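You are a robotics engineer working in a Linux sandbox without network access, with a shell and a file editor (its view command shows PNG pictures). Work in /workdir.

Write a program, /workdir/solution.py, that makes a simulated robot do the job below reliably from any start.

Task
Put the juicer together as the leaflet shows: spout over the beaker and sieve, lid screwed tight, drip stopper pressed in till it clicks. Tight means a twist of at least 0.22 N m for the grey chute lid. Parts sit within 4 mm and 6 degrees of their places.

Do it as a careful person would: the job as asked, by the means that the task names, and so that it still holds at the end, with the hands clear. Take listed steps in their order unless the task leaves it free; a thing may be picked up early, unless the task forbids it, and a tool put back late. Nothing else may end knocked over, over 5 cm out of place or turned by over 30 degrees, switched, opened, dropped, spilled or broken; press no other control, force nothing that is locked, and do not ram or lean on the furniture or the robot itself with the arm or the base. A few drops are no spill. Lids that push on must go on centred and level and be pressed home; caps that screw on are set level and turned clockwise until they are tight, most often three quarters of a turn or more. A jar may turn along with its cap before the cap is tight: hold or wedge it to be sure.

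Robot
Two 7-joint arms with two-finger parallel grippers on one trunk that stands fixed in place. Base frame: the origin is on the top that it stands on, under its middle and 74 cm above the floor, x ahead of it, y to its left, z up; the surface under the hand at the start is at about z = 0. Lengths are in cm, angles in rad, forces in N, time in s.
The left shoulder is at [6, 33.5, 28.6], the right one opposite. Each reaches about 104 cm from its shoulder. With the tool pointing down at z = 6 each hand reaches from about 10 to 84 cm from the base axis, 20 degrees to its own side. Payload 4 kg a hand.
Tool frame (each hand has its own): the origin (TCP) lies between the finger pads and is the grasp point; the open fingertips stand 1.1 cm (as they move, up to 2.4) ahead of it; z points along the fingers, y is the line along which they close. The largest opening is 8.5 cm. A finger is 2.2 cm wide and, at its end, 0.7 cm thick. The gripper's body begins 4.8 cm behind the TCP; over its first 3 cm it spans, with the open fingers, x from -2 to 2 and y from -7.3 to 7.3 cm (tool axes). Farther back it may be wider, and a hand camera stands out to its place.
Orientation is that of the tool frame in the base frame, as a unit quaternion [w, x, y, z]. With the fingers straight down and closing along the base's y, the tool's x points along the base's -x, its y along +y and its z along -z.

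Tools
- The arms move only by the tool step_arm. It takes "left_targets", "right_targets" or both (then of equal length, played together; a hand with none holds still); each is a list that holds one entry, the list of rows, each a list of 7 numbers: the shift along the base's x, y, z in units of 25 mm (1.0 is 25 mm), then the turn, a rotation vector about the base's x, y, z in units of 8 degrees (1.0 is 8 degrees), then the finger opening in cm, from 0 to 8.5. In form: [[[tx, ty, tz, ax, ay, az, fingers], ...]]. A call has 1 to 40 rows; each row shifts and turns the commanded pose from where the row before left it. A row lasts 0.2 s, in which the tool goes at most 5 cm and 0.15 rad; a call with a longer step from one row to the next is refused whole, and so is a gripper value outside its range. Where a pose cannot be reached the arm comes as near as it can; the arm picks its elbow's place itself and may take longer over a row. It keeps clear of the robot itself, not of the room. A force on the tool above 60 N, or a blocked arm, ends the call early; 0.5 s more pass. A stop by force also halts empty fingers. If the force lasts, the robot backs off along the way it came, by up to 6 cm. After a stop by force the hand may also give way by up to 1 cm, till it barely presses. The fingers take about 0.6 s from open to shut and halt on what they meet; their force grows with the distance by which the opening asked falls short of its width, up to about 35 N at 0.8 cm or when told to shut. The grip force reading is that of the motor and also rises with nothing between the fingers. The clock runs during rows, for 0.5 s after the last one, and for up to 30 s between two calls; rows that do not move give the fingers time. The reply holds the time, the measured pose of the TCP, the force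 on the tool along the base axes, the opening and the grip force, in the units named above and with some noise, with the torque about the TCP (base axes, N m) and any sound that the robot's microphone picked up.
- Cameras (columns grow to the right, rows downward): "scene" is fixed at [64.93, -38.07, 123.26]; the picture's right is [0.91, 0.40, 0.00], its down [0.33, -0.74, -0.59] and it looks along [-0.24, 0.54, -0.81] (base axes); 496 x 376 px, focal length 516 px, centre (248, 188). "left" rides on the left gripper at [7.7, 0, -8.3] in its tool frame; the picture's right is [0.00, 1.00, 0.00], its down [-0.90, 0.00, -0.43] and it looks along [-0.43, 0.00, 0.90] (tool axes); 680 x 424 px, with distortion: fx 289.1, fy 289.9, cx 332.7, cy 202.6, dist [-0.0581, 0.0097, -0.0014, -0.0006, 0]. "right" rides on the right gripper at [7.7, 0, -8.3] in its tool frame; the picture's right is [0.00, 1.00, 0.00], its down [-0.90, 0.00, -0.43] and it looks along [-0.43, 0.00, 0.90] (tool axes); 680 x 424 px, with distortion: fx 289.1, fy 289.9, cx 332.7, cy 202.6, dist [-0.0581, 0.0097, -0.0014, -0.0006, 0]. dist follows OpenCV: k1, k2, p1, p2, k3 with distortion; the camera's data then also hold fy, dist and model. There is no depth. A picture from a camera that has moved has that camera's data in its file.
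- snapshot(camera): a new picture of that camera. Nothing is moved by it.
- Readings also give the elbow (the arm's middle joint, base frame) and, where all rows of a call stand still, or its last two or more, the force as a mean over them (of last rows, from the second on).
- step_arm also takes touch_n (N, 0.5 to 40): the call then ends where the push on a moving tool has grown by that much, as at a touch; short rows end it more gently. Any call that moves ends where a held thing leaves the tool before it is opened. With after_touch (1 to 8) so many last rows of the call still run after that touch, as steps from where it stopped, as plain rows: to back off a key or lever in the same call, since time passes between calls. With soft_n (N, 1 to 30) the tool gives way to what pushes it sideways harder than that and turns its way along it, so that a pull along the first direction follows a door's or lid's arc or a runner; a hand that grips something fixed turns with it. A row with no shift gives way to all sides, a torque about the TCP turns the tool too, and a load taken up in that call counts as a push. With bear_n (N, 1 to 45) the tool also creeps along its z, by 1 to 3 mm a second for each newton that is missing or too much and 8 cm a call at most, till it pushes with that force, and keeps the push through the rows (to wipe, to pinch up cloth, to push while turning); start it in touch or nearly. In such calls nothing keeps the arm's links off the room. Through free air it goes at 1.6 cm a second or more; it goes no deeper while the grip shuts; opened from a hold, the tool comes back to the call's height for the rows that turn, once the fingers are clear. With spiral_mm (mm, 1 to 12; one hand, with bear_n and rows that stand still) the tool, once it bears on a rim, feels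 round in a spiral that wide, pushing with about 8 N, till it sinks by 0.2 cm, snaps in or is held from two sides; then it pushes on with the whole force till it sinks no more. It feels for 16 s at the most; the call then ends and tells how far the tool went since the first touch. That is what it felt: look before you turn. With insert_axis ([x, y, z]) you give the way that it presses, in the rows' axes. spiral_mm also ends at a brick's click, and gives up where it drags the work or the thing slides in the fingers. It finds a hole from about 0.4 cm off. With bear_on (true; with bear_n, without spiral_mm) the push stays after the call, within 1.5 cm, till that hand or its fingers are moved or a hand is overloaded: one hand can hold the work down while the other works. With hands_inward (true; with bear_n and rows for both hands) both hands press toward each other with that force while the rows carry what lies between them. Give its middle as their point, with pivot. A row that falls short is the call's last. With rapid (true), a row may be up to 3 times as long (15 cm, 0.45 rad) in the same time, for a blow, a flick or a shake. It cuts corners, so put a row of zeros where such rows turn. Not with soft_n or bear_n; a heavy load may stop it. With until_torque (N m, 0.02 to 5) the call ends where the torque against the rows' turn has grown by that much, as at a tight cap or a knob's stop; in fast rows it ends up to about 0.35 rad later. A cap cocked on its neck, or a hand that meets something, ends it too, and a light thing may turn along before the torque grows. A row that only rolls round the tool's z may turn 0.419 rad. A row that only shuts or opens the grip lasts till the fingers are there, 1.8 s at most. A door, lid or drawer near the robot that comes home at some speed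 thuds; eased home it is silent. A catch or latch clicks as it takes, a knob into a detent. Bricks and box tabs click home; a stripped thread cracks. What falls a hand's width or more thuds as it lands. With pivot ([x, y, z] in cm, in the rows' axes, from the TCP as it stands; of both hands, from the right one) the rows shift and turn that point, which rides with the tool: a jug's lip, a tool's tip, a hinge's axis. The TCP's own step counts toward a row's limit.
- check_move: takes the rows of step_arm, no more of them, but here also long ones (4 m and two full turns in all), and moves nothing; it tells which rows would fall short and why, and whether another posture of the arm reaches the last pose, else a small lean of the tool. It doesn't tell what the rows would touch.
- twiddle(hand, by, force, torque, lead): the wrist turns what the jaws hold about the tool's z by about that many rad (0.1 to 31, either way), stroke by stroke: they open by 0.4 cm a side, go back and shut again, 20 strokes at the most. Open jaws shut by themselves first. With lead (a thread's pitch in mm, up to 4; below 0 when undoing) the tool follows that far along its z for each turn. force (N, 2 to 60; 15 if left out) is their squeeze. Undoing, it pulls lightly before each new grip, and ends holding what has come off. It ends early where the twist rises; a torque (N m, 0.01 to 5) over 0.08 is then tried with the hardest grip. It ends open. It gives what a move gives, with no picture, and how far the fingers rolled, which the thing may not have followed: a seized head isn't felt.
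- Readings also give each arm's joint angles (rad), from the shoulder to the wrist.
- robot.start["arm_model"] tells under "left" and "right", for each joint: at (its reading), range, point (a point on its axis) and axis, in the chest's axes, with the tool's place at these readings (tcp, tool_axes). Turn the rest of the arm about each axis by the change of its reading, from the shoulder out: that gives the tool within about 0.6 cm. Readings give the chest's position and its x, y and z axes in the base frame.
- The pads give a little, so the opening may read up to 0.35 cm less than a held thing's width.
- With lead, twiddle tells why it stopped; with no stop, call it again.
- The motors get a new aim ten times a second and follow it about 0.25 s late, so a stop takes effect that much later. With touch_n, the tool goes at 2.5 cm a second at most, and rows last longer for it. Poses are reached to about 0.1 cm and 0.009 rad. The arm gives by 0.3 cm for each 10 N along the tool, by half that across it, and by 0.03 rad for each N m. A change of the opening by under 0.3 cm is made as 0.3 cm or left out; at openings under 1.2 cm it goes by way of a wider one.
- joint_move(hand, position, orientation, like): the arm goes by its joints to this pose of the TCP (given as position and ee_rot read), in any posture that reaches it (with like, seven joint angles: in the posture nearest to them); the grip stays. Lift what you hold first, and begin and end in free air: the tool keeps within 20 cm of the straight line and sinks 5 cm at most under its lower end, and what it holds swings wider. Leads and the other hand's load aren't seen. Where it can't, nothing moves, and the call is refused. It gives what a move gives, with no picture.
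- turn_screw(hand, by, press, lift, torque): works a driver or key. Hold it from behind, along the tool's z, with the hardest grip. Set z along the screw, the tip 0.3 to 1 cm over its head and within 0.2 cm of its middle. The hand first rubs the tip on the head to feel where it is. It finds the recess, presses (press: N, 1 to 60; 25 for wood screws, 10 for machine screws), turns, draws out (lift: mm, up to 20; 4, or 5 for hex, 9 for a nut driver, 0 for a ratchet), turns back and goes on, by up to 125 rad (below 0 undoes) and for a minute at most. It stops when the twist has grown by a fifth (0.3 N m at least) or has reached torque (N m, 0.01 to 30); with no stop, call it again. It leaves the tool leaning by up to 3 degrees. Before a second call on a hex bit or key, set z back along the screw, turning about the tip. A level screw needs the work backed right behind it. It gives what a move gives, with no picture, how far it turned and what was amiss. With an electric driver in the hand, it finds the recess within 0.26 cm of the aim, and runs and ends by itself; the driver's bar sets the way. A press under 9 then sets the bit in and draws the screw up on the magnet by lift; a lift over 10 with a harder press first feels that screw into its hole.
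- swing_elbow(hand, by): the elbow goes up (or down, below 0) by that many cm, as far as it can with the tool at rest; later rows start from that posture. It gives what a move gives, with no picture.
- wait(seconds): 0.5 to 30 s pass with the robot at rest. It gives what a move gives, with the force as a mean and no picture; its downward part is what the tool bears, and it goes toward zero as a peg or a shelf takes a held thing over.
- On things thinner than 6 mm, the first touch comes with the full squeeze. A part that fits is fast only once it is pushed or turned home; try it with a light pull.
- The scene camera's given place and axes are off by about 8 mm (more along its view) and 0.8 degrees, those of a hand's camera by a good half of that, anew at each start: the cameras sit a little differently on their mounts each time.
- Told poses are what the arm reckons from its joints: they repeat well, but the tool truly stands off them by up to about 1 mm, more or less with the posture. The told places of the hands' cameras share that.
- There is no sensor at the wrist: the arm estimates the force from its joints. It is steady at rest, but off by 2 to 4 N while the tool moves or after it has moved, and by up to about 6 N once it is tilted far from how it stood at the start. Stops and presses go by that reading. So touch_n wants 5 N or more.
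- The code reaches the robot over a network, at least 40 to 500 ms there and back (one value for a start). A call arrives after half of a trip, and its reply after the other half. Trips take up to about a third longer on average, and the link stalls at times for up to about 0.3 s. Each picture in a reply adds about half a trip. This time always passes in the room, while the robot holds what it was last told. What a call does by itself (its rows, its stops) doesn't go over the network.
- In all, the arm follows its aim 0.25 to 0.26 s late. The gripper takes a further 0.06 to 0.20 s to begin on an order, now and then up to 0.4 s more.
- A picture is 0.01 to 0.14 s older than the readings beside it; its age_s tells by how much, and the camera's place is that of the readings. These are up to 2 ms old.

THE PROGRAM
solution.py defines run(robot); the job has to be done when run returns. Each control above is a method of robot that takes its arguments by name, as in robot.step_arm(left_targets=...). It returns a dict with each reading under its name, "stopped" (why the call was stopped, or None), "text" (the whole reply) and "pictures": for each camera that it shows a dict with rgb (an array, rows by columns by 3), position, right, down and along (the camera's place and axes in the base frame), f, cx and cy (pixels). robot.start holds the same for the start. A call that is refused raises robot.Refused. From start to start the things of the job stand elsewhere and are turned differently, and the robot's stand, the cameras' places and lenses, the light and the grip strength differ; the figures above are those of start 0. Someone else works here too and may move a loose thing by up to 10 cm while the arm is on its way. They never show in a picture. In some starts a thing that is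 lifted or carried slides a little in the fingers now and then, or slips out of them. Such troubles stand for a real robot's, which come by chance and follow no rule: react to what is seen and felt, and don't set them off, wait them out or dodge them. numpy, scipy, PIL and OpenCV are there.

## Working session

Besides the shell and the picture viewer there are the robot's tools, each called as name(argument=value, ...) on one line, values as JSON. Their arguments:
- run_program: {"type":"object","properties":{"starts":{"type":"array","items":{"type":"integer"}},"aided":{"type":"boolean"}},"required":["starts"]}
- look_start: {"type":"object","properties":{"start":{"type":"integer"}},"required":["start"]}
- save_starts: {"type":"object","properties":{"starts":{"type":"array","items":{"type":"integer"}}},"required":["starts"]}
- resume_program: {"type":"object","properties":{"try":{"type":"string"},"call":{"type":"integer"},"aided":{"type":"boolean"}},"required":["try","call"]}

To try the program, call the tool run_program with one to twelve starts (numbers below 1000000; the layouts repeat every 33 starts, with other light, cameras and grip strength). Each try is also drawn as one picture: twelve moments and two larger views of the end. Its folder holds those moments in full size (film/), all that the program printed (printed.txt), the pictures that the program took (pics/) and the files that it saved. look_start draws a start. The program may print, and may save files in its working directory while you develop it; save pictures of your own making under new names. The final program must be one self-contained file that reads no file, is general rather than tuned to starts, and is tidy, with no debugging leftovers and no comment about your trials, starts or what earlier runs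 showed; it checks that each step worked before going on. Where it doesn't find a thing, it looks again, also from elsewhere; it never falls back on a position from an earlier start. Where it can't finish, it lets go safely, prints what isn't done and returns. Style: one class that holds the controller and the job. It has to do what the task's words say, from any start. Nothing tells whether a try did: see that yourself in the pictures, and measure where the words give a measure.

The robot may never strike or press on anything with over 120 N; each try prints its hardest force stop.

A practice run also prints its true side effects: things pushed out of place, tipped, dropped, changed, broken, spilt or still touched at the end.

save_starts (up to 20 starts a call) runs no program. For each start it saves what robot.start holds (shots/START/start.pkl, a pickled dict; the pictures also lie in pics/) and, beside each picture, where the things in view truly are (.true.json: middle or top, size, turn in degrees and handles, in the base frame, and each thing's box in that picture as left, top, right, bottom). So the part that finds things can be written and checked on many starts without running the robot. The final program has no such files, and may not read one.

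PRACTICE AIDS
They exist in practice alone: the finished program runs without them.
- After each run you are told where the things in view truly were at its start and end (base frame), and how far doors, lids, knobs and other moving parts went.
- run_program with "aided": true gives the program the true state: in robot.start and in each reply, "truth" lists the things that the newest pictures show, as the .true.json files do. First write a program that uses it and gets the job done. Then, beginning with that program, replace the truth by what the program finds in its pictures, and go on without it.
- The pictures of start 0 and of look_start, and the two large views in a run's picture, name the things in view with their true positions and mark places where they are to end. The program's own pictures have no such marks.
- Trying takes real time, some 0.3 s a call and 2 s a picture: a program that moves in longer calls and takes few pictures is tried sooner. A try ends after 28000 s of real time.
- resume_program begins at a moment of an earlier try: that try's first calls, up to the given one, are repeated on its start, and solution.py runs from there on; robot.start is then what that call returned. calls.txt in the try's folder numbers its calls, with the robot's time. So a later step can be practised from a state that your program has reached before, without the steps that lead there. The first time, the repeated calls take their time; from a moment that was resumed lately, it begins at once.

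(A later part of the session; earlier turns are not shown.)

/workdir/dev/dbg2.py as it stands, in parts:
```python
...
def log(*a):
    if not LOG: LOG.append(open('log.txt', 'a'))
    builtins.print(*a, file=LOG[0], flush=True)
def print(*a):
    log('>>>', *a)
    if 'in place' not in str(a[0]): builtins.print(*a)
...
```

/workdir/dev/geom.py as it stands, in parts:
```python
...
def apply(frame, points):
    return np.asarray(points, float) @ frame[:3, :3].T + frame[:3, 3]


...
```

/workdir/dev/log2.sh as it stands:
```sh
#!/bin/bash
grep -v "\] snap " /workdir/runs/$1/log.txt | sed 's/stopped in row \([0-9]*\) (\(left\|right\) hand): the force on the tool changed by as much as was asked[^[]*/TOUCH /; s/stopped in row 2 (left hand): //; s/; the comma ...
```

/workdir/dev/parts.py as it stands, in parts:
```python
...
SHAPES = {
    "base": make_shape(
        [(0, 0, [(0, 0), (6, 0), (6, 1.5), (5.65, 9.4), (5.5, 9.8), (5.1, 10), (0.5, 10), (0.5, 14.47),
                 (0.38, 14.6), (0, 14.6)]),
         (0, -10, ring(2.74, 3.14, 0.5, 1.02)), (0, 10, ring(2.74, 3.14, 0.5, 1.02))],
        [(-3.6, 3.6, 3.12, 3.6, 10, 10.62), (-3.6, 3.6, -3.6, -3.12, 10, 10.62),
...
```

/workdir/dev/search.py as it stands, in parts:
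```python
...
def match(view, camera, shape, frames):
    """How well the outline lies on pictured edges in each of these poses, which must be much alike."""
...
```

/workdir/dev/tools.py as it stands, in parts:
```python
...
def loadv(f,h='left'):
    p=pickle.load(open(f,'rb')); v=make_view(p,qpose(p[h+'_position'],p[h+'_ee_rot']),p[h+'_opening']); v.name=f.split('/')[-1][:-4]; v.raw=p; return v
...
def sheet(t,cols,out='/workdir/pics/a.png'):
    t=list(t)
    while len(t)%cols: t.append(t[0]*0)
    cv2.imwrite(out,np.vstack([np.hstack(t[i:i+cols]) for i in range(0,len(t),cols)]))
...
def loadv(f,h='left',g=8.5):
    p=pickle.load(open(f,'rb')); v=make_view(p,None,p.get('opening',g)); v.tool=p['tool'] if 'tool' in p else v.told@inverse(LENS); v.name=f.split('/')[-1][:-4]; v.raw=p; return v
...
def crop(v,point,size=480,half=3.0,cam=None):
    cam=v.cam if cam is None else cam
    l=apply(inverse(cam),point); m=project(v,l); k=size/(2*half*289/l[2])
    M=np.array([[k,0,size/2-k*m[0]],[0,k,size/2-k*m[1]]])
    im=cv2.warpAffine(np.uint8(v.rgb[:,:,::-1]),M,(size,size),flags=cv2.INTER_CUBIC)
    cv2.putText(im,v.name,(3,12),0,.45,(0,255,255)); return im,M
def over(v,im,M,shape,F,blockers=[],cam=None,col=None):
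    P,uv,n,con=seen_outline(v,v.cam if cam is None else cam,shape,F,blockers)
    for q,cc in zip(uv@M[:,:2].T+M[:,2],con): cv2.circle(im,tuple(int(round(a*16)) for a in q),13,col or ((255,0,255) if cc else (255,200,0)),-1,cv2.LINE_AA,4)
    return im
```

View /workdir/pics/a.png

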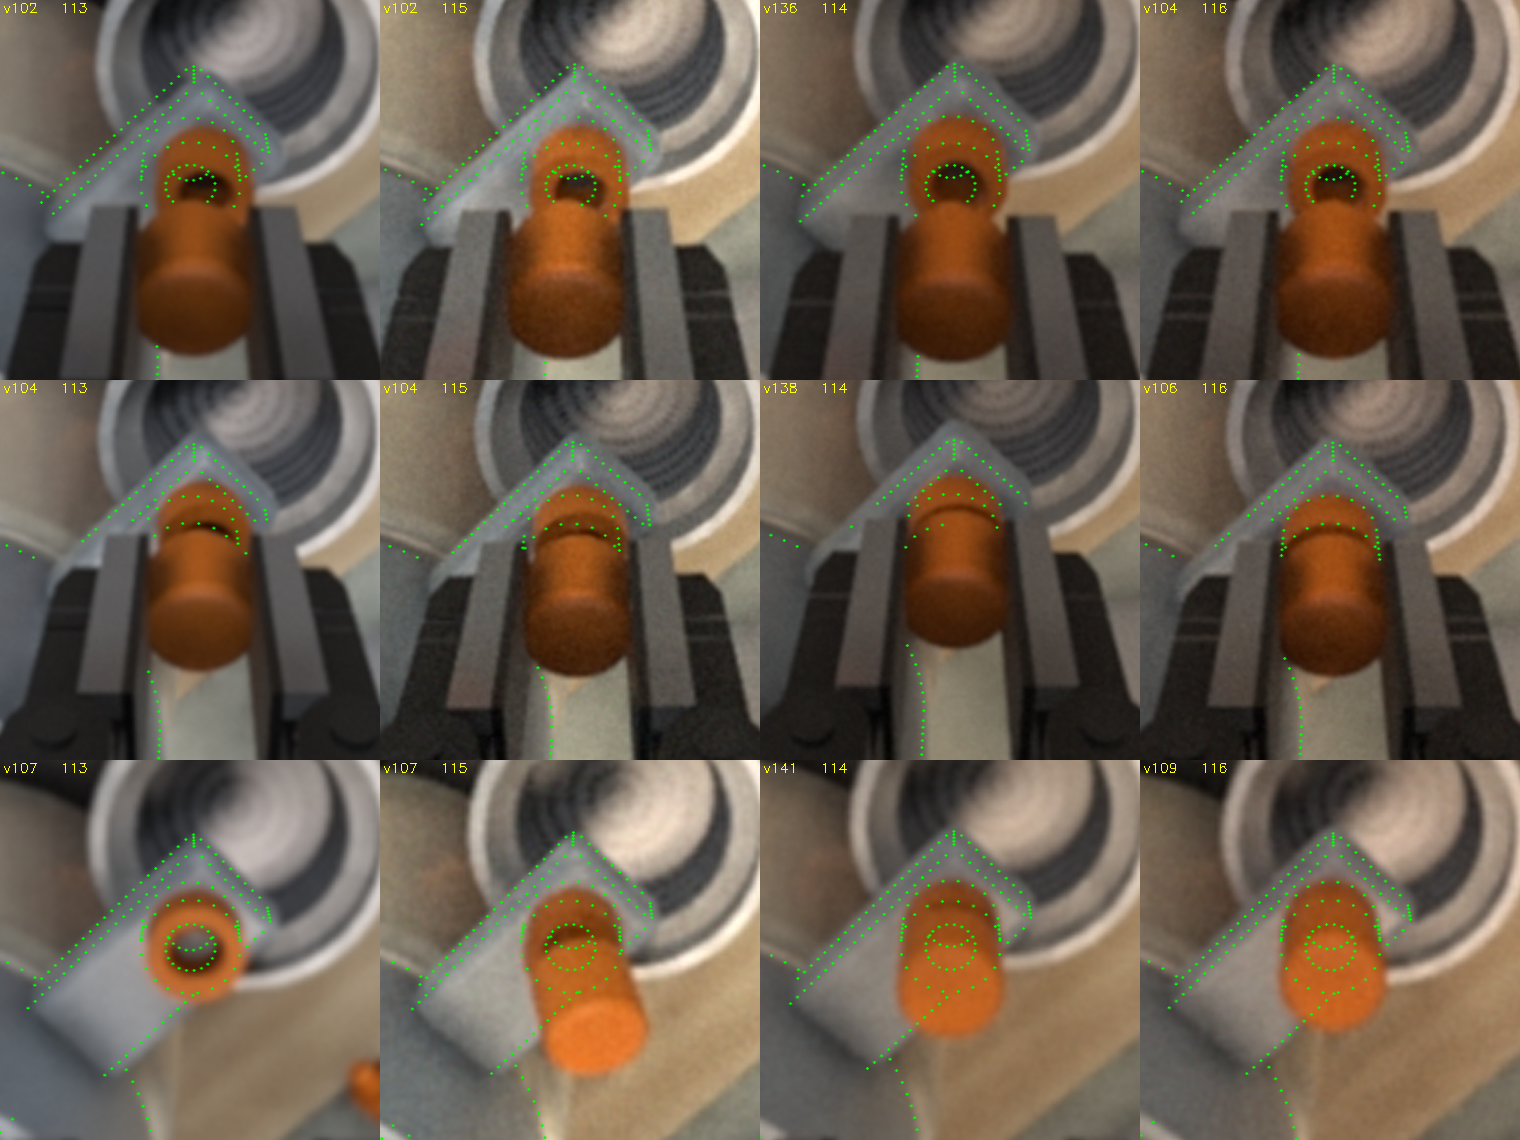

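```bash
cd /workdir; grep -h -A3 "above [01]\.[0-9]* true\|above -0" runs/01[6-9]*/log.txt | grep "grip stopper\|grip gate" | awk '{print $2, $0}' | sed 's/.*grip \([a-z]*\).*above \([-0-9.]*\).*/\1 \2/' | sort | tr '\n' ';'; echo; grep -h -B2 "RESULT stopper" runs/01[6-9]*/log.txt | grep "fit stopper" | sed 's/.*tilt/tilt/' | tr '\n' ';'; echo; for s in 114 115 116 117 118; do echo "== $s"; tail -14 runs/020_start$s/log.txt | cut -c1-110; grep twiddle runs/020_start$s/log.txt | cut -c1-420; done
```

```text
gate -0.22;gate -0.40;stopper 0.27;stopper 0.37;stopper 1.74;stopper 1.76;
tilt 0 yaw 135 [0.83];tilt 9 yaw 135 [0.8];tilt 0 yaw 135 [0.79];tilt 10 yaw 135 [0.83];tilt 1 yaw 135 [0.84];tilt 2 yaw 135 [0.85];tilt 0 yaw 135 [0.77];tilt 18 yaw 135 [0.76];
== 114
END 
  cup TRUE@278 [23.6, 44.9, 5.7] yaw 105.0 tilt 0 z [1.5, 9.9] 
  beaker TRUE@278 [23.7, 25.0, 5.7] yaw 46.0 tilt 0 z [1.5, 9.9] 
  sieve TRUE@278 [23.7, 25.0, 9.6] yaw -15.0 tilt 0 z [8.1, 11.0] 
  bowl TRUE@278 [23.6, 35.1, 13.9] yaw 91.0 tilt 0 z [10.9, 16.9] 
  gate TRUE@278 [23.4, 43.2, 14.3] yaw 91.0 tilt 0 z [12.5, 16.1] 
  stopper TRUE@278 [23.7, 26.4, 14.6] yaw -13.0 tilt 0 z [13.4, 15.8] 
  seal TRUE@278 [23.6, 35.0, 12.8] yaw 91.0 tilt 0 z [12.1, 13.4] 
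  wiper TRUE@278 [23.7, 35.0, 15.1] yaw 31.0 tilt 0 z [12.1, 18.1] 
  basket TRUE@278 [23.6, 35.0, 15.6] yaw 139.0 tilt 0 z [12.1, 19.1] 
  auger TRUE@278 [23.6, 35.0, 16.3] yaw 136.0 tilt 0 z [13.4, 19.2] 
  lid TRUE@278 [23.6, 35.0, 20.1] yaw 47.0 tilt 0 z [16.1, 24.1] 
  hopper TRUE@278 [23.7, 35.0, 25.0] yaw 46.0 tilt 0 z [22.9, 27.1] 
  pusher TRUE@278 [23.7, 35.0, 24.3] yaw 46.0 tilt 0 z [19.9, 28.7]
  [243] 504s ltwiddle {'by': 12, 'force': 30, 'torque': 0.32, 'lead': 4} [23.62, 34.97, 24.17] yaw 74.4 tilt 0.2 F [-0.9, -0.3, -0.2] g 6.8 0.2 j4 2.30 j6 1.13 j7 1.64 the twist at the wrist rose to the torque asked for ['fingers rolled: 6.213', 'strokes: 4', 'stopped: the twist at the wrist rose to the torque asked for']
== 115
END 
  cup TRUE@255 [23.6, 45.0, 5.7] yaw 105.0 tilt 0 z [1.5, 9.9] 
  beaker TRUE@255 [23.5, 25.1, 5.7] yaw 46.0 tilt 0 z [1.5, 9.9] 
  sieve TRUE@255 [23.6, 25.2, 9.6] yaw -15.0 tilt 0 z [8.1, 11.0] 
  bowl TRUE@255 [23.6, 35.1, 13.9] yaw 91.0 tilt 0 z [10.9, 16.9] 
  gate TRUE@255 [23.4, 43.3, 14.3] yaw 91.0 tilt 0 z [12.5, 16.1] 
  stopper TRUE@255 [23.7, 26.4, 14.6] yaw 17.0 tilt 0 z [13.4, 15.8] 
  seal TRUE@255 [23.6, 35.0, 12.8] yaw 91.0 tilt 0 z [12.1, 13.4] 
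  wiper TRUE@255 [23.6, 35.1, 15.1] yaw 35.0 tilt 0 z [12.1, 18.1] 
  basket TRUE@255 [23.6, 35.0, 15.6] yaw 134.0 tilt 0 z [12.1, 19.1] 
  auger TRUE@255 [23.5, 35.0, 16.3] yaw 147.0 tilt 0 z [13.4, 19.2] 
  lid TRUE@255 [23.6, 35.0, 20.1] yaw 48.0 tilt 0 z [16.1, 24.1] 
  hopper TRUE@255 [23.6, 35.1, 25.0] yaw 39.0 tilt 0 z [22.9, 27.1] 
  pusher TRUE@255 [23.7, 35.1, 24.3] yaw 32.0 tilt 0 z [19.9, 28.7]
  [208] 491s ltwiddle {'by': 12, 'force': 30, 'torque': 0.32, 'lead': 4} [23.64, 35.06, 24.17] yaw 76.8 tilt 0.5 F [-1.1, 0.5, -1.0] g 6.84 0.1 j4 2.30 j6 1.13 j7 1.61 the twist at the wrist rose to the torque asked for ['stops so far: 1, the hardest at 62 N', 'fingers rolled: 5.76', 'strokes: 4', 'stopped: the twist at the wrist rose to the torque asked for']
== 116
END 
  cup TRUE@243 [23.6, 44.8, 5.7] yaw 105.0 tilt 0 z [1.5, 9.9] 
  beaker TRUE@243 [23.5, 25.1, 5.7] yaw 46.0 tilt 0 z [1.5, 9.9] 
  sieve TRUE@243 [23.5, 25.2, 9.6] yaw -15.0 tilt 0 z [8.1, 11.0] 
  bowl TRUE@243 [23.5, 35.1, 13.9] yaw 91.0 tilt 0 z [10.9, 16.9] 
  gate TRUE@243 [23.4, 43.2, 14.3] yaw 91.0 tilt 0 z [12.5, 16.1] 
  stopper TRUE@243 [23.6, 26.4, 14.6] yaw -3.0 tilt 0 z [13.4, 15.8] 
  seal TRUE@243 [23.5, 35.0, 12.8] yaw 91.0 tilt 0 z [12.1, 13.4] 
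  wiper TRUE@243 [23.6, 35.1, 15.1] yaw 30.0 tilt 0 z [12.1, 18.1] 
  basket TRUE@243 [23.5, 35.0, 15.6] yaw 136.0 tilt 0 z [12.1, 19.1] 
  auger TRUE@243 [23.5, 35.0, 16.3] yaw 136.0 tilt 0 z [13.4, 19.2] 
  lid TRUE@243 [23.5, 35.0, 20.1] yaw 45.0 tilt 0 z [16.1, 24.1] 
  hopper TRUE@243 [23.6, 35.0, 25.0] yaw 39.0 tilt 0 z [22.9, 27.1] 
  pusher TRUE@243 [23.6, 35.0, 24.3] yaw 44.0 tilt 0 z [19.9, 28.7]
  [207] 448s ltwiddle {'by': 12, 'force': 30, 'torque': 0.32, 'lead': 4} [23.43, 34.94, 24.16] yaw -166.1 tilt 0.4 F [3.0, -0.9, -0.9] g 6.85 0.0 j4 2.29 j6 1.11 j7 -0.05 the twist at the wrist rose to the torque asked for ['fingers rolled: 6.126', 'strokes: 5', 'stopped: the twist at the wrist rose to the torque asked for']
== 117
END 
  cup TRUE@260 [23.5, 44.9, 5.7] yaw 105.0 tilt 0 z [1.5, 9.9] 
  beaker TRUE@260 [23.6, 25.0, 5.7] yaw 45.0 tilt 0 z [1.5, 9.9] 
  sieve TRUE@260 [23.7, 25.0, 9.6] yaw -16.0 tilt 0 z [8.1, 11.0] 
  bowl TRUE@260 [23.6, 35.1, 13.9] yaw 91.0 tilt 0 z [10.9, 16.9] 
  gate TRUE@260 [23.4, 43.2, 14.3] yaw 91.0 tilt 0 z [12.5, 16.1] 
  stopper TRUE@260 [23.7, 26.4, 14.6] yaw 6.0 tilt 0 z [13.4, 15.8] 
  seal TRUE@260 [23.6, 35.0, 12.8] yaw 91.0 tilt 0 z [12.1, 13.4] 
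  wiper TRUE@260 [23.6, 35.1, 15.1] yaw 31.0 tilt 0 z [12.1, 18.1] 
  basket TRUE@260 [23.7, 35.0, 15.6] yaw 137.0 tilt 0 z [12.1, 19.1] 
  auger TRUE@260 [23.6, 35.0, 16.3] yaw 133.0 tilt 0 z [13.4, 19.2] 
  lid TRUE@260 [23.6, 35.0, 20.1] yaw 49.0 tilt 0 z [16.1, 24.1] 
  hopper TRUE@260 [23.6, 35.0, 25.0] yaw 44.0 tilt 0 z [22.9, 27.1] 
  pusher TRUE@260 [23.7, 35.1, 24.3] yaw 44.0 tilt 0 z [19.9, 28.7]
  [225] 491s ltwiddle {'by': 12, 'force': 30, 'torque': 0.32, 'lead': 4} [23.47, 34.94, 24.29] yaw 74.6 tilt 0.3 F [-0.4, -0.2, 0.0] g 6.8 0.0 j4 2.30 j6 1.13 j7 1.62 the twist at the wrist rose to the torque asked for ['fingers rolled: 5.777', 'strokes: 4', 'stopped: the twist at the wrist rose to the torque asked for']
== 118
END 
  cup TRUE@245 [23.5, 45.0, 5.7] yaw 105.0 tilt 0 z [1.5, 9.9] 
  beaker TRUE@245 [23.5, 25.1, 5.7] yaw 45.0 tilt 0 z [1.5, 9.9] 
  sieve TRUE@245 [23.6, 25.1, 9.6] yaw -15.0 tilt 0 z [8.1, 11.0] 
  bowl TRUE@245 [23.5, 35.1, 13.9] yaw 91.0 tilt 0 z [10.9, 16.9] 
  gate TRUE@245 [23.3, 43.2, 14.3] yaw 92.0 tilt 0 z [12.5, 16.1] 
  stopper TRUE@245 [23.7, 26.4, 14.6] yaw 0.0 tilt 0 z [13.4, 15.8] 
  seal TRUE@245 [23.6, 35.0, 12.8] yaw 91.0 tilt 0 z [12.1, 13.4] 
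  wiper TRUE@245 [23.6, 35.1, 15.1] yaw 31.0 tilt 0 z [12.1, 18.1] 
  basket TRUE@245 [23.6, 35.0, 15.6] yaw 138.0 tilt 0 z [12.1, 19.1] 
  auger TRUE@245 [23.5, 35.0, 16.3] yaw 137.0 tilt 0 z [13.4, 19.2] 
  lid TRUE@245 [23.5, 35.0, 20.1] yaw 46.0 tilt 0 z [16.1, 24.1] 
  hopper TRUE@245 [23.7, 35.0, 25.0] yaw 45.0 tilt 0 z [22.9, 27.1] 
  pusher TRUE@245 [23.6, 35.1, 24.3] yaw 44.0 tilt 0 z [19.9, 28.7]
  [211] 496s ltwiddle {'by': 12, 'force': 30, 'torque': 0.32, 'lead': 4} [23.57, 35.0, 24.27] yaw -165.1 tilt 0.5 F [0.4, 0.2, -1.7] g 6.85 0.0 j4 2.28 j6 1.11 j7 -0.06 the twist at the wrist rose to the torque asked for ['fingers rolled: 6.126', 'strokes: 5', 'stopped: the twist at the wrist rose to the torque asked for']
```

```bash
cd /workdir; dev/log2.sh 020_start114 250 | head -70; for s in 113 114 115 116 117 118; do grep -h "grip gate" runs/020_start$s/log.txt | tail -1; done
```

```text
  [1] 2s r  [34.93, -24.99, 34.97] yaw -0.1 tilt 0.2 F [-1.6, 1.0, 0.9] g 8.53 0.0 j4 1.75 j6 1.42 j7 2.87  
  [2] 8s l  [29.19, 64.96, 33.36] yaw 179.9 tilt 15.9 F [0.6, -0.2, -0.8] g 8.53 0.0 j4 1.71 j6 1.24 j7 1.27  
  [4] 11s l  [29.09, 35.02, 33.23] yaw -179.9 tilt 16.2 F [0.9, -0.6, -0.3] g 8.53 0.0 j4 2.11 j6 1.17 j7 0.35  
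  [6] 15s l  [29.07, 5.04, 33.29] yaw 179.9 tilt 15.9 F [0.7, -0.5, 0.3] g 8.53 0.0 j4 1.76 j6 1.18 j7 -0.77  
   guesses base 65s 0.63 [23.3 34.7  8.7] t0 | 0.48 [23.3 34.7  8.6] t0 | 0.39 [23.3 34.8  8.5] t0 | 0.26 [20.3 34.1  8.3] t0 TRUE@7 [23.5, 35.0, 8.2] yaw 90.0 tilt 0 z [0.9, 15.5]
  [8] 42s l  [23.92, 30.49, 25.34] yaw 98.9 tilt 5.1 F [0.2, 0.0, -1.0] g 8.53 0.1 j4 2.23 j6 1.16 j7 1.25  
  [10] 46s l  [31.49, 34.56, 19.87] yaw 179.0 tilt 34.9 F [-0.6, -1.4, -0.9] g 8.53 0.1 j4 1.80 j6 1.47 j7 -0.06  
  [12] 48s l  [31.13, 34.62, 31.42] yaw 179.0 tilt 4.8 F [-0.5, -1.2, -1.4] g 8.53 0.1 j4 1.89 j6 1.39 j7 0.10  
  [14] 51s l  [24.58, 38.22, 24.46] yaw -110.9 tilt 5.0 F [-1.0, 0.0, 0.1] g 8.53 0.0 j4 2.22 j6 1.14 j7 -0.76  
  [16] 55s l  [26.38, 31.54, 24.29] yaw -46.2 tilt 29.9 F [-0.2, 0.2, -0.9] g 8.53 0.1 j4 2.00 j6 1.44 j7 -2.89  
   guesses cup 2s 0.35 [41.8 51.9  5.2] t0 | 0.25 [32.   0.6  5. ] t0 | 0.24 [33.6  1.   5.2] t0 | 0.19 [41.7 50.1  5.2] t0 TRUE@17 [41.7, 51.7, 5.1] yaw 90.0 tilt 0 z [0.9, 9.3]
   guesses beaker 2s 0.42 [41.3 17.7  5.2] t0 | 0.13 [42.  14.4  5. ] t0 | 0.08 [43.8 21.9  5.1] t0 | 0.06 [41.2 27.   5.2] t0 TRUE@17 [41.0, 17.5, 5.1] yaw 90.0 tilt 0 z [0.9, 9.3]
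   guesses sieve 5s 0.62 [41.2 26.6  2.3] t0 | 0.35 [20.3 13.9  2.2] t0 | 0.33 [23.8 25.1  2.1] t0 | 0.33 [23.8 25.2  2.1] t0 TRUE@17 [41.0, 26.5, 2.4] yaw 90.0 tilt 0 z [0.9, 3.8]
   guesses bowl 104s 0.58 [20.2  6.6  4.4] t0 | 0.46 [20.1  6.2  4.3] t0 | 0.45 [20.4  7.   4.3] t0 | 0.41 [20.4  6.3  4.4] t0 TRUE@17 [20.0, 6.6, 3.9] yaw 90.0 tilt 0 z [0.9, 6.9]
   guesses gate 8s 0.46 [41.1 45.5  2.6] t0 | 0.45 [41.  45.5  2.6] t0 | 0.44 [41.  45.5  2.6] t0 | 0.31 [ 17.2 -15.5   2.7] t0 TRUE@17 [41.0, 45.3, 2.7] yaw 90.0 tilt 0 z [0.9, 4.5]
   guesses stopper 2s 0.58 [41.1 39.6  2.2] t0 | 0.41 [31.4  9.6  2. ] t0 | 0.34 [34.   9.6  2.2] t0 | 0.30 [20.2 -2.2  2.1] t0 TRUE@17 [41.0, 39.5, 2.4] yaw 90.0 tilt 0 z [1.2, 3.6]
   guesses seal 2s 0.63 [41.1 33.6  1.6] t0 | 0.36 [41.4 32.8  1.5] t0 | 0.14 [32.4 11.3  1.5] t0 | 0.09 [38.8 31.7  1.6] t0 TRUE@17 [41.0, 33.5, 1.6] yaw 90.0 tilt 0 z [0.9, 2.2]
   guesses wiper 4s 0.66 [33.  70.7  3.9] t0 | 0.14 [33.  66.7  3.8] t0 | 0.12 [32.8 73.6  3.9] t0 | 0.06 [23.9 71.3  3.9] t0 TRUE@17 [33.0, 70.5, 3.9] yaw 90.0 tilt 0 z [0.9, 6.9]
   guesses basket 7s 0.63 [32.7  0.5  4.5] t0 | 0.30 [33.   2.4  4.3] t0 | 0.25 [21.8  6.8  4.4] t0 | 0.20 [24.3 24.9  4.4] t0 TRUE@17 [32.5, 0.5, 4.4] yaw 90.0 tilt 0 z [0.9, 7.9]
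   guesses auger 4s 0.61 [32.7 10.5  3.8] t0 | 0.30 [41.2 18.8  3.8] t0 | 0.17 [33.8 58.4  3.8] t0 | 0.16 [23.8 24.8  3.8] t0 TRUE@17 [32.5, 10.5, 3.8] yaw 90.0 tilt 0 z [0.9, 6.7]
   guesses lid 7s 0.60 [20.6 57.8  4.9] t0 | 0.33 [19.7  5.9  5.2] t0 | 0.29 [19.9  7.5  4.9] t0 | 0.14 [22.  40.7  4.9] t0 TRUE@17 [20.7, 57.8, 4.9] yaw 90.0 tilt 0 z [0.9, 8.9]
   guesses hopper 7s 0.74 [33.9 58.5  3. ] t0 | 0.30 [41.4 25.6  3.1] t0 | 0.29 [32.8 71.6  3. ] t0 | 0.20 [22.2 32.6  3. ] t0 TRUE@17 [33.9, 58.3, 3.0] yaw 90.0 tilt 0 z [0.9, 5.1]
   guesses pusher 4s 0.64 [21.4 69.7  5.2] t0 | 0.34 [33.   1.5  5.3] t0 | 0.29 [41.2 27.   5.2] t0 | 0.27 [20.7 57.8  5.5] t0 TRUE@17 [21.5, 69.5, 5.3] yaw 90.0 tilt 0 z [0.9, 9.7]
cup plan w 5.8 pen 0.15 take 0.00 [41.86 51.99  9.78] tilt 10 yaw -135 put 0.02 [23.53 45.14 10.31] tilt 10 yaw -119
  [18] 89s l  [41.85, 52.06, 20.83] yaw -134.9 tilt 10.1 F [-0.3, -1.2, 0.2] g 7.43 0.0 j4 1.61 j6 1.28 j7 -0.59  
   fit cup moved [-0.01 -0.14 -0.05] [41.75 51.76  0.87] tilt 0 yaw -135 [0.41]
>>> cup: it is no longer where it was
  [20] 90s l  [41.87, 52.03, 20.82] yaw -134.9 tilt 10.0 F [-0.3, -1.2, 0.1] g 8.23 0.0 j4 1.61 j6 1.28 j7 -0.59  
  [21] 92s l  [41.92, 52.01, 28.86] yaw -134.9 tilt 10.0 F [-0.5, -0.8, -0.9] g 8.23 0.1 j4 1.44 j6 1.50 j7 -0.55  
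  [22] 95s l  [37.96, 55.45, 19.6] yaw -42.6 tilt 0.2 F [0.2, -1.5, -0.5] g 8.53 0.1 j4 1.85 j6 0.97 j7 -1.93  
  [24] 99s l  [45.24, 55.71, 19.78] yaw -133.0 tilt 0.3 F [-0.3, -0.5, -0.5] g 8.53 0.1 j4 1.63 j6 1.11 j7 -0.67  
  [26] 103s l  [45.6, 48.31, 19.59] yaw 137.2 tilt 0.4 F [-0.2, 0.4, -0.7] g 8.53 0.1 j4 1.72 j6 1.21 j7 0.48  
   guesses cup 3s 0.38 [41.7 51.8  5.1] t0 | 0.32 [41.7 51.7  5.4] t178 | 0.31 [25.1 44.7  2.6] t84 | 0.14 [42.6 49.2  3.3] t94 TRUE@27 [41.7, 51.7, 5.1] yaw 90.0 tilt 0 z [0.9, 9.3]
  [28] 110s l  [39.89, 68.99, 32.95] yaw -135.0 tilt 10.1 F [-0.7, -0.6, -0.4] g 8.53 0.0 j4 1.40 j6 1.28 j7 -0.28  
  [30] 114s l  [39.98, 38.94, 32.91] yaw -135.1 tilt 10.1 F [0.3, -0.6, -0.5] g 8.53 0.0 j4 1.79 j6 1.21 j7 -0.77  
  [32] 117s l  [39.94, 8.98, 32.96] yaw -135.0 tilt 10.0 F [0.1, -0.5, -1.3] g 8.53 0.1 j4 1.49 j6 1.50 j7 -1.90  
   guesses cup 6s 0.35 [41.8 51.6  5.4] t177 | 0.33 [41.9 51.8  5.2] t0 | 0.25 [31.6  0.9  4.5] t177 | 0.23 [24.7 43.2  3.4] t90 TRUE@33 [41.7, 51.7, 5.1] yaw 90.0 tilt 0 z [0.9, 9.3]
cup plan w 5.8 pen 0.15 take 0.00 [41.82 51.86  9.71] tilt 10 yaw -135 put 0.02 [23.53 45.14 10.31] tilt 10 yaw -119
  [34] 128s l  [41.86, 51.9, 20.64] yaw -135.0 tilt 10.0 F [-0.8, -0.6, -0.4] g 7.43 0.0 j4 1.61 j6 1.35 j7 -0.80  
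   fit cup moved [ 0.03  0.02 -0.05] [41.74 51.77  0.87] tilt 0 yaw -135 [0.47]
  [36] 130s l  [41.83, 51.78, 12.35] yaw -135.0 tilt 10.4 F [0.5, -1.9, 0.0] g 7.43 0.0 j4 1.72 j6 1.17 j7 -0.87  
   fit cup moved [ 0.   -0.01 -0.04] [41.75 51.77  0.87] tilt 0 yaw -135 [0.45 0.11]
>>> cup: it is no longer where it was
  [38] 131s l  [41.84, 51.81, 12.38] yaw -134.9 tilt 10.3 F [0.7, -1.8, 0.2] g 8.23 0.0 j4 1.72 j6 1.17 j7 -0.87  
  [39] 133s l  [41.84, 51.79, 20.51] yaw -134.9 tilt 10.2 F [-1.3, -0.7, -0.7] g 8.23 0.1 j4 1.61 j6 1.36 j7 -0.81  
  [40] 136s l  [37.92, 55.32, 19.59] yaw -43.2 tilt 0.4 F [0.3, -1.6, -1.4] g 8.53 0.0 j4 1.85 j6 0.99 j7 -2.07  
  [42] 140s l  [45.42, 55.58, 19.71] yaw -132.6 tilt 0.2 F [-0.1, -0.9, 0.2] g 8.53 0.0 j4 1.63 j6 1.19 j7 -0.85  
  [44] 144s l  [45.48, 48.26, 19.76] yaw 136.9 tilt 0.2 F [0.4, -0.5, -0.1] g 8.53 0.0 j4 1.73 j6 1.35 j7 0.31  
   guesses cup 3s 0.50 [36.2 50.7  5.1] t0 | 0.39 [36.1 50.7  5.4] t176 | 0.17 [29.6 46.7  3.4] t89 | 0.15 [32.1 53.5  3.7] t90 TRUE@45 [36.1, 50.7, 5.1] yaw 89.0 tilt 0 z [0.9, 9.3]
  [46] 149s l  [35.96, 61.06, 32.88] yaw 135.2 tilt 10.1 F [0.2, -1.1, -0.8] g 8.53 0.0 j4 1.49 j6 1.64 j7 0.82  
  [48] 153s l  [35.9, 31.01, 32.85] yaw 135.2 tilt 10.0 F [-0.1, -0.2, -1.0] g 8.53 0.1 j4 1.88 j6 1.30 j7 0.23  
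  [50] 156s l  [35.95, 1.04, 32.93] yaw 134.6 tilt 9.9 F [0.1, 0.6, -1.3] g 8.53 0.1 j4 1.57 j6 1.27 j7 -0.43  
   guesses cup 4s 0.44 [36.2 50.8  5.3] t0 | 0.42 [35.7 50.5  5.2] t175 | 0.17 [31.9  0.6  5.1] t177 | 0.13 [25.6 25.9  4. ] t87 TRUE@51 [36.1, 50.7, 5.1] yaw 89.0 tilt 0 z [0.9, 9.3]
cup plan w 5.8 pen 0.15 take 0.00 [36.27 50.8   9.74] tilt 10 yaw -135 put 0.02 [23.53 45.14 10.31] tilt 10 yaw -119
  [52] 166s l  [36.28, 50.82, 20.8] yaw -135.1 tilt 9.9 F [-0.5, -0.8, -0.4] g 7.43 0.1 j4 1.79 j6 1.19 j7 -0.49  
   fit cup moved [ 0.02  0.1  -0.04] [36.18 50.79  0.88] tilt 0 yaw -135 [0.6]
  [54] 168s l  [36.3, 50.89, 12.29] yaw -135.2 tilt 10.2 F [0.1, -0.9, -0.2] g 7.43 0.0 j4 1.91 j6 0.96 j7 -0.58  
   fit cup moved [-0.   -0.02  0.04] [36.18 50.77  0.96] tilt 0 yaw -135 [0.52 0.57]
  [56] 170s l {'touch_n': 8} [36.26, 50.87, 9.86] yaw -134.6 tilt 10.1 F [0.1, -0.3, -0.2] g 7.43 0.0 j4 1.94 j6 0.89 j7 -0.60  
  [57] 171s l  [36.26, 50.87, 9.89] yaw -134.6 tilt 10.1 F [0.5, -0.3, -0.3] g 5.61 44.0 j4 1.94 j6 0.89 j7 -0.60  
   grip cup [-0.    0.03 -0.04] [-0.1  0.1  0.1]  above -0.50 true [0. 0. 0.] tilt 0 err [0.1  0.06 0.1 ]
  [59] 173s l  [36.26, 50.86, 12.91] yaw -134.6 tilt 10.1 F [-0.6, -1.8, -1.9] g 5.61 42.9 j4 1.90 j6 0.97 j7 -0.57  
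  [60] 176s l  [23.51, 45.09, 11.66] yaw -119.1 tilt 9.9 F [0.9, -0.2, -1.0] g 5.61 43.3 j4 2.35 j6 0.70 j7 -0.62  
   grip cup [-0.01 -0.02 -0.02] [-0.  0.  0.]  above 1.29 true [-0.01  0.   -0.03] tilt 0 err [0.06 0.09 0.08]
   fit base moved [ 0.05 -0.15  0.  ] [23.61 34.86  0.92] tilt 0 yaw 1 [0.53]
  [62] 178s l {'touch_n': 7} [23.66, 45.05, 10.47] yaw -119.2 tilt 10.5 F [-0.6, -1.4, 0.4] g 5.61 43.3 j4 2.36 j6 0.66 j7 -0.66 TOUCH 
   grip cup [ 0.06  0.   -0.04] [-0.   0.4  0. ]  above 0.11 true [ 0.05 -0.05 -0.03] tilt 0 err [0.13 0.07 0.11]
  [64] 180s l  [23.66, 45.06, 10.47] yaw -119.2 tilt 10.5 F [-0.6, -1.3, -0.2] g 6.55 0.0 j4 2.36 j6 0.66 j7 -0.66  
  [65] 181s l  [23.61, 45.0, 17.47] yaw -119.2 tilt 10.3 F [-1.0, -1.1, -0.2] g 6.55 0.0 j4 2.24 j6 0.94 j7 -0.46  
   fit cup moved [-0.01  0.1  -0.01] [23.62 45.08  1.49] tilt 1 yaw -120 [0.64]
   grip gate [ 0.05  0.02 -0.02] [ 0.1  0.1 -0.2]  above -0.25 true [ 0.01  0.01 -0.05] tilt 0 err [ 0.14 -0.06 -0.01]
   grip gate [ 0.08  0.   -0.04] [ 0.  -0.1 -0.6]  above -0.29 true [ 0.08 -0.07 -0.01] tilt 0 err [0.05 0.03 0.02]
   grip gate [ 0.12  0.01 -0.04] [-0.  -0.1  0.4]  above -0.22 true [-0.04 -0.01 -0.05] tilt 0 err [ 0.19 -0.05 -0.02]
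   grip gate [ 0.04 -0.   -0.06] [ 0.  -0.1 -0.1]  above -0.25 true [-0.01  0.02  0.02] tilt 0 err [0.01 0.04 0.12]
   grip gate [ 0.07 -0.02 -0.05] [-0.   0.1  0.2]  above -0.30 true [-0.06  0.01 -0.  ] tilt 1 err [ 0.04 -0.07  0.1 ]
   grip gate [ 0.05 -0.01 -0.  ] [ 0. -0. -0.]  above -0.14 true [-0.01  0.03  0.07] tilt 2 err [-0.24  0.05 -0.29]
```

```bash
cd /workdir; cat > /tmp/b.py <<'E'
import re,glob,collections
S=collections.defaultdict(list); C=collections.defaultdict(list)
for f in sorted(glob.glob('runs/019*/log.txt')+glob.glob('runs/020*/log.txt')):
    L=[l for l in open(f) if '] snap' not in l]
    for i,l in enumerate(L):
        m=re.match(r'   fit (\w+) moved .*\[([-0-9. ]+)\]$',l)
        if not m: continue
        sh=[float(x) for x in m.group(2).split()]
        if 'grip' in L[i-1]: continue
        if 'RESULT' in L[i+2] and 'fit' in L[i+1]: C[m.group(1)].append(sh[0]); continue
        if 'RESULT' in L[i+1]: continue
        S[m.group(1)].append('%.2f%s'%(min(sh),'*' if 'no longer' in L[i+1] else ''))
for k in S: print(k,' '.join(sorted(S[k])),'\n     check',sorted(C[k]))
E
python3 /tmp/b.py; cat > /tmp/a.py <<'E'
exec(open('/workdir/dev/tools.py').read())
T=[]
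for r,n in (('114',19),('114',35),('114',53),('114',55)):
    v=loadv(f'/workdir/runs/020_start{r}/v{n:03d}.pkl'); W=v.state['where']
    im,M=crop(v,apply(W['cup'],(0,0,4.5)),380,7); T.append(im.copy())
    over(v,im,M,SHAPES['cup'],W['cup']); T.append(im)
sheet(T[::2]+T[1::2],4)
E
python3 /tmp/a.py
```

```text
cup 0.11* 0.41* 0.43 0.43 0.44 0.44 0.44 0.47 0.47 0.48 0.50 0.50 0.51 0.52 0.57 0.57 0.59 0.60 0.60 
     check [0.55, 0.58, 0.64, 0.65, 0.68, 0.68, 0.72, 0.73]
beaker 0.57 0.58 0.59 0.60 0.61 0.63 0.65 0.65 0.66 0.66 0.67 0.68 0.70 0.73 0.74 0.78 
     check [0.77, 0.78, 0.79, 0.8, 0.8, 0.81, 0.82, 0.84]
sieve 0.76 0.78 0.78 0.79 0.80 0.80 0.80 0.83 0.86 0.87 0.87 0.89 0.90 0.90 0.92 0.92 
     check [0.84, 0.88, 0.88, 0.88, 0.89, 0.9, 0.91, 0.92]
bowl 0.67 0.68 0.68 0.68 0.70 0.71 0.71 0.71 0.72 0.72 0.73 0.73 0.73 0.74 0.75 0.77 
     check [0.58, 0.63, 0.63, 0.64, 0.64, 0.65, 0.68, 0.69]
gate 0.65 0.66 0.66 0.66 0.67 0.67 0.67 0.68 0.68 0.69 0.69 0.70 0.71 0.71 0.75 0.76 
     check [0.74, 0.74, 0.77, 0.78, 0.79, 0.82, 0.83, 0.84]
stopper 0.50* 0.77 0.78 0.79 0.79 0.80 0.83 0.84 0.86 0.87 0.87 0.87 0.87 0.87 0.88 0.88 0.89 
     check [0.59, 0.63, 0.75, 0.76, 0.77, 0.77, 0.78, 0.78, 0.79, 0.79, 0.8, 0.83, 0.84, 0.85, 0.87]
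seal 0.82 0.84 0.85 0.85 0.85 0.85 0.86 0.87 0.87 0.88 0.88 0.90 0.90 0.91 
     check [0.88, 0.88, 0.89, 0.89, 0.9, 0.9, 0.9, 0.9, 0.9, 0.91, 0.91, 0.91, 0.91, 0.91, 0.93, 0.93, 0.93]
wiper 0.70 0.71 0.72 0.72 0.73 0.73 0.74 0.75 0.76 0.78 
     check [0.7, 0.72, 0.72, 0.73, 0.77]
basket 0.63 0.64 0.65 0.65 0.66 0.67 0.67 0.68 0.70 0.72 
     check [0.75, 0.79, 0.8, 0.81, 0.83]
auger 0.68 0.74 0.74 0.75 0.78 0.82 0.82 0.83 0.83 0.85 
     check [0.77, 0.78, 0.79, 0.79, 0.81]
lid 0.72 0.74 0.75 0.76 0.76 0.76 0.77 0.78 0.78 0.81 
     check [0.67, 0.67, 0.68, 0.68, 0.71, 0.71, 0.72, 0.72, 0.73, 0.74]
hopper 0.74 0.75 0.75 0.78 0.80 0.87 0.88 0.88 0.90 0.91 
     check [0.8, 0.8, 0.81, 0.85, 0.85]
pusher 0.10* 0.61 0.62 0.63 0.64 0.68 0.69 0.69 0.70 0.70 0.71 0.76 
     check [0.69, 0.71, 0.73, 0.74, 0.77]
```

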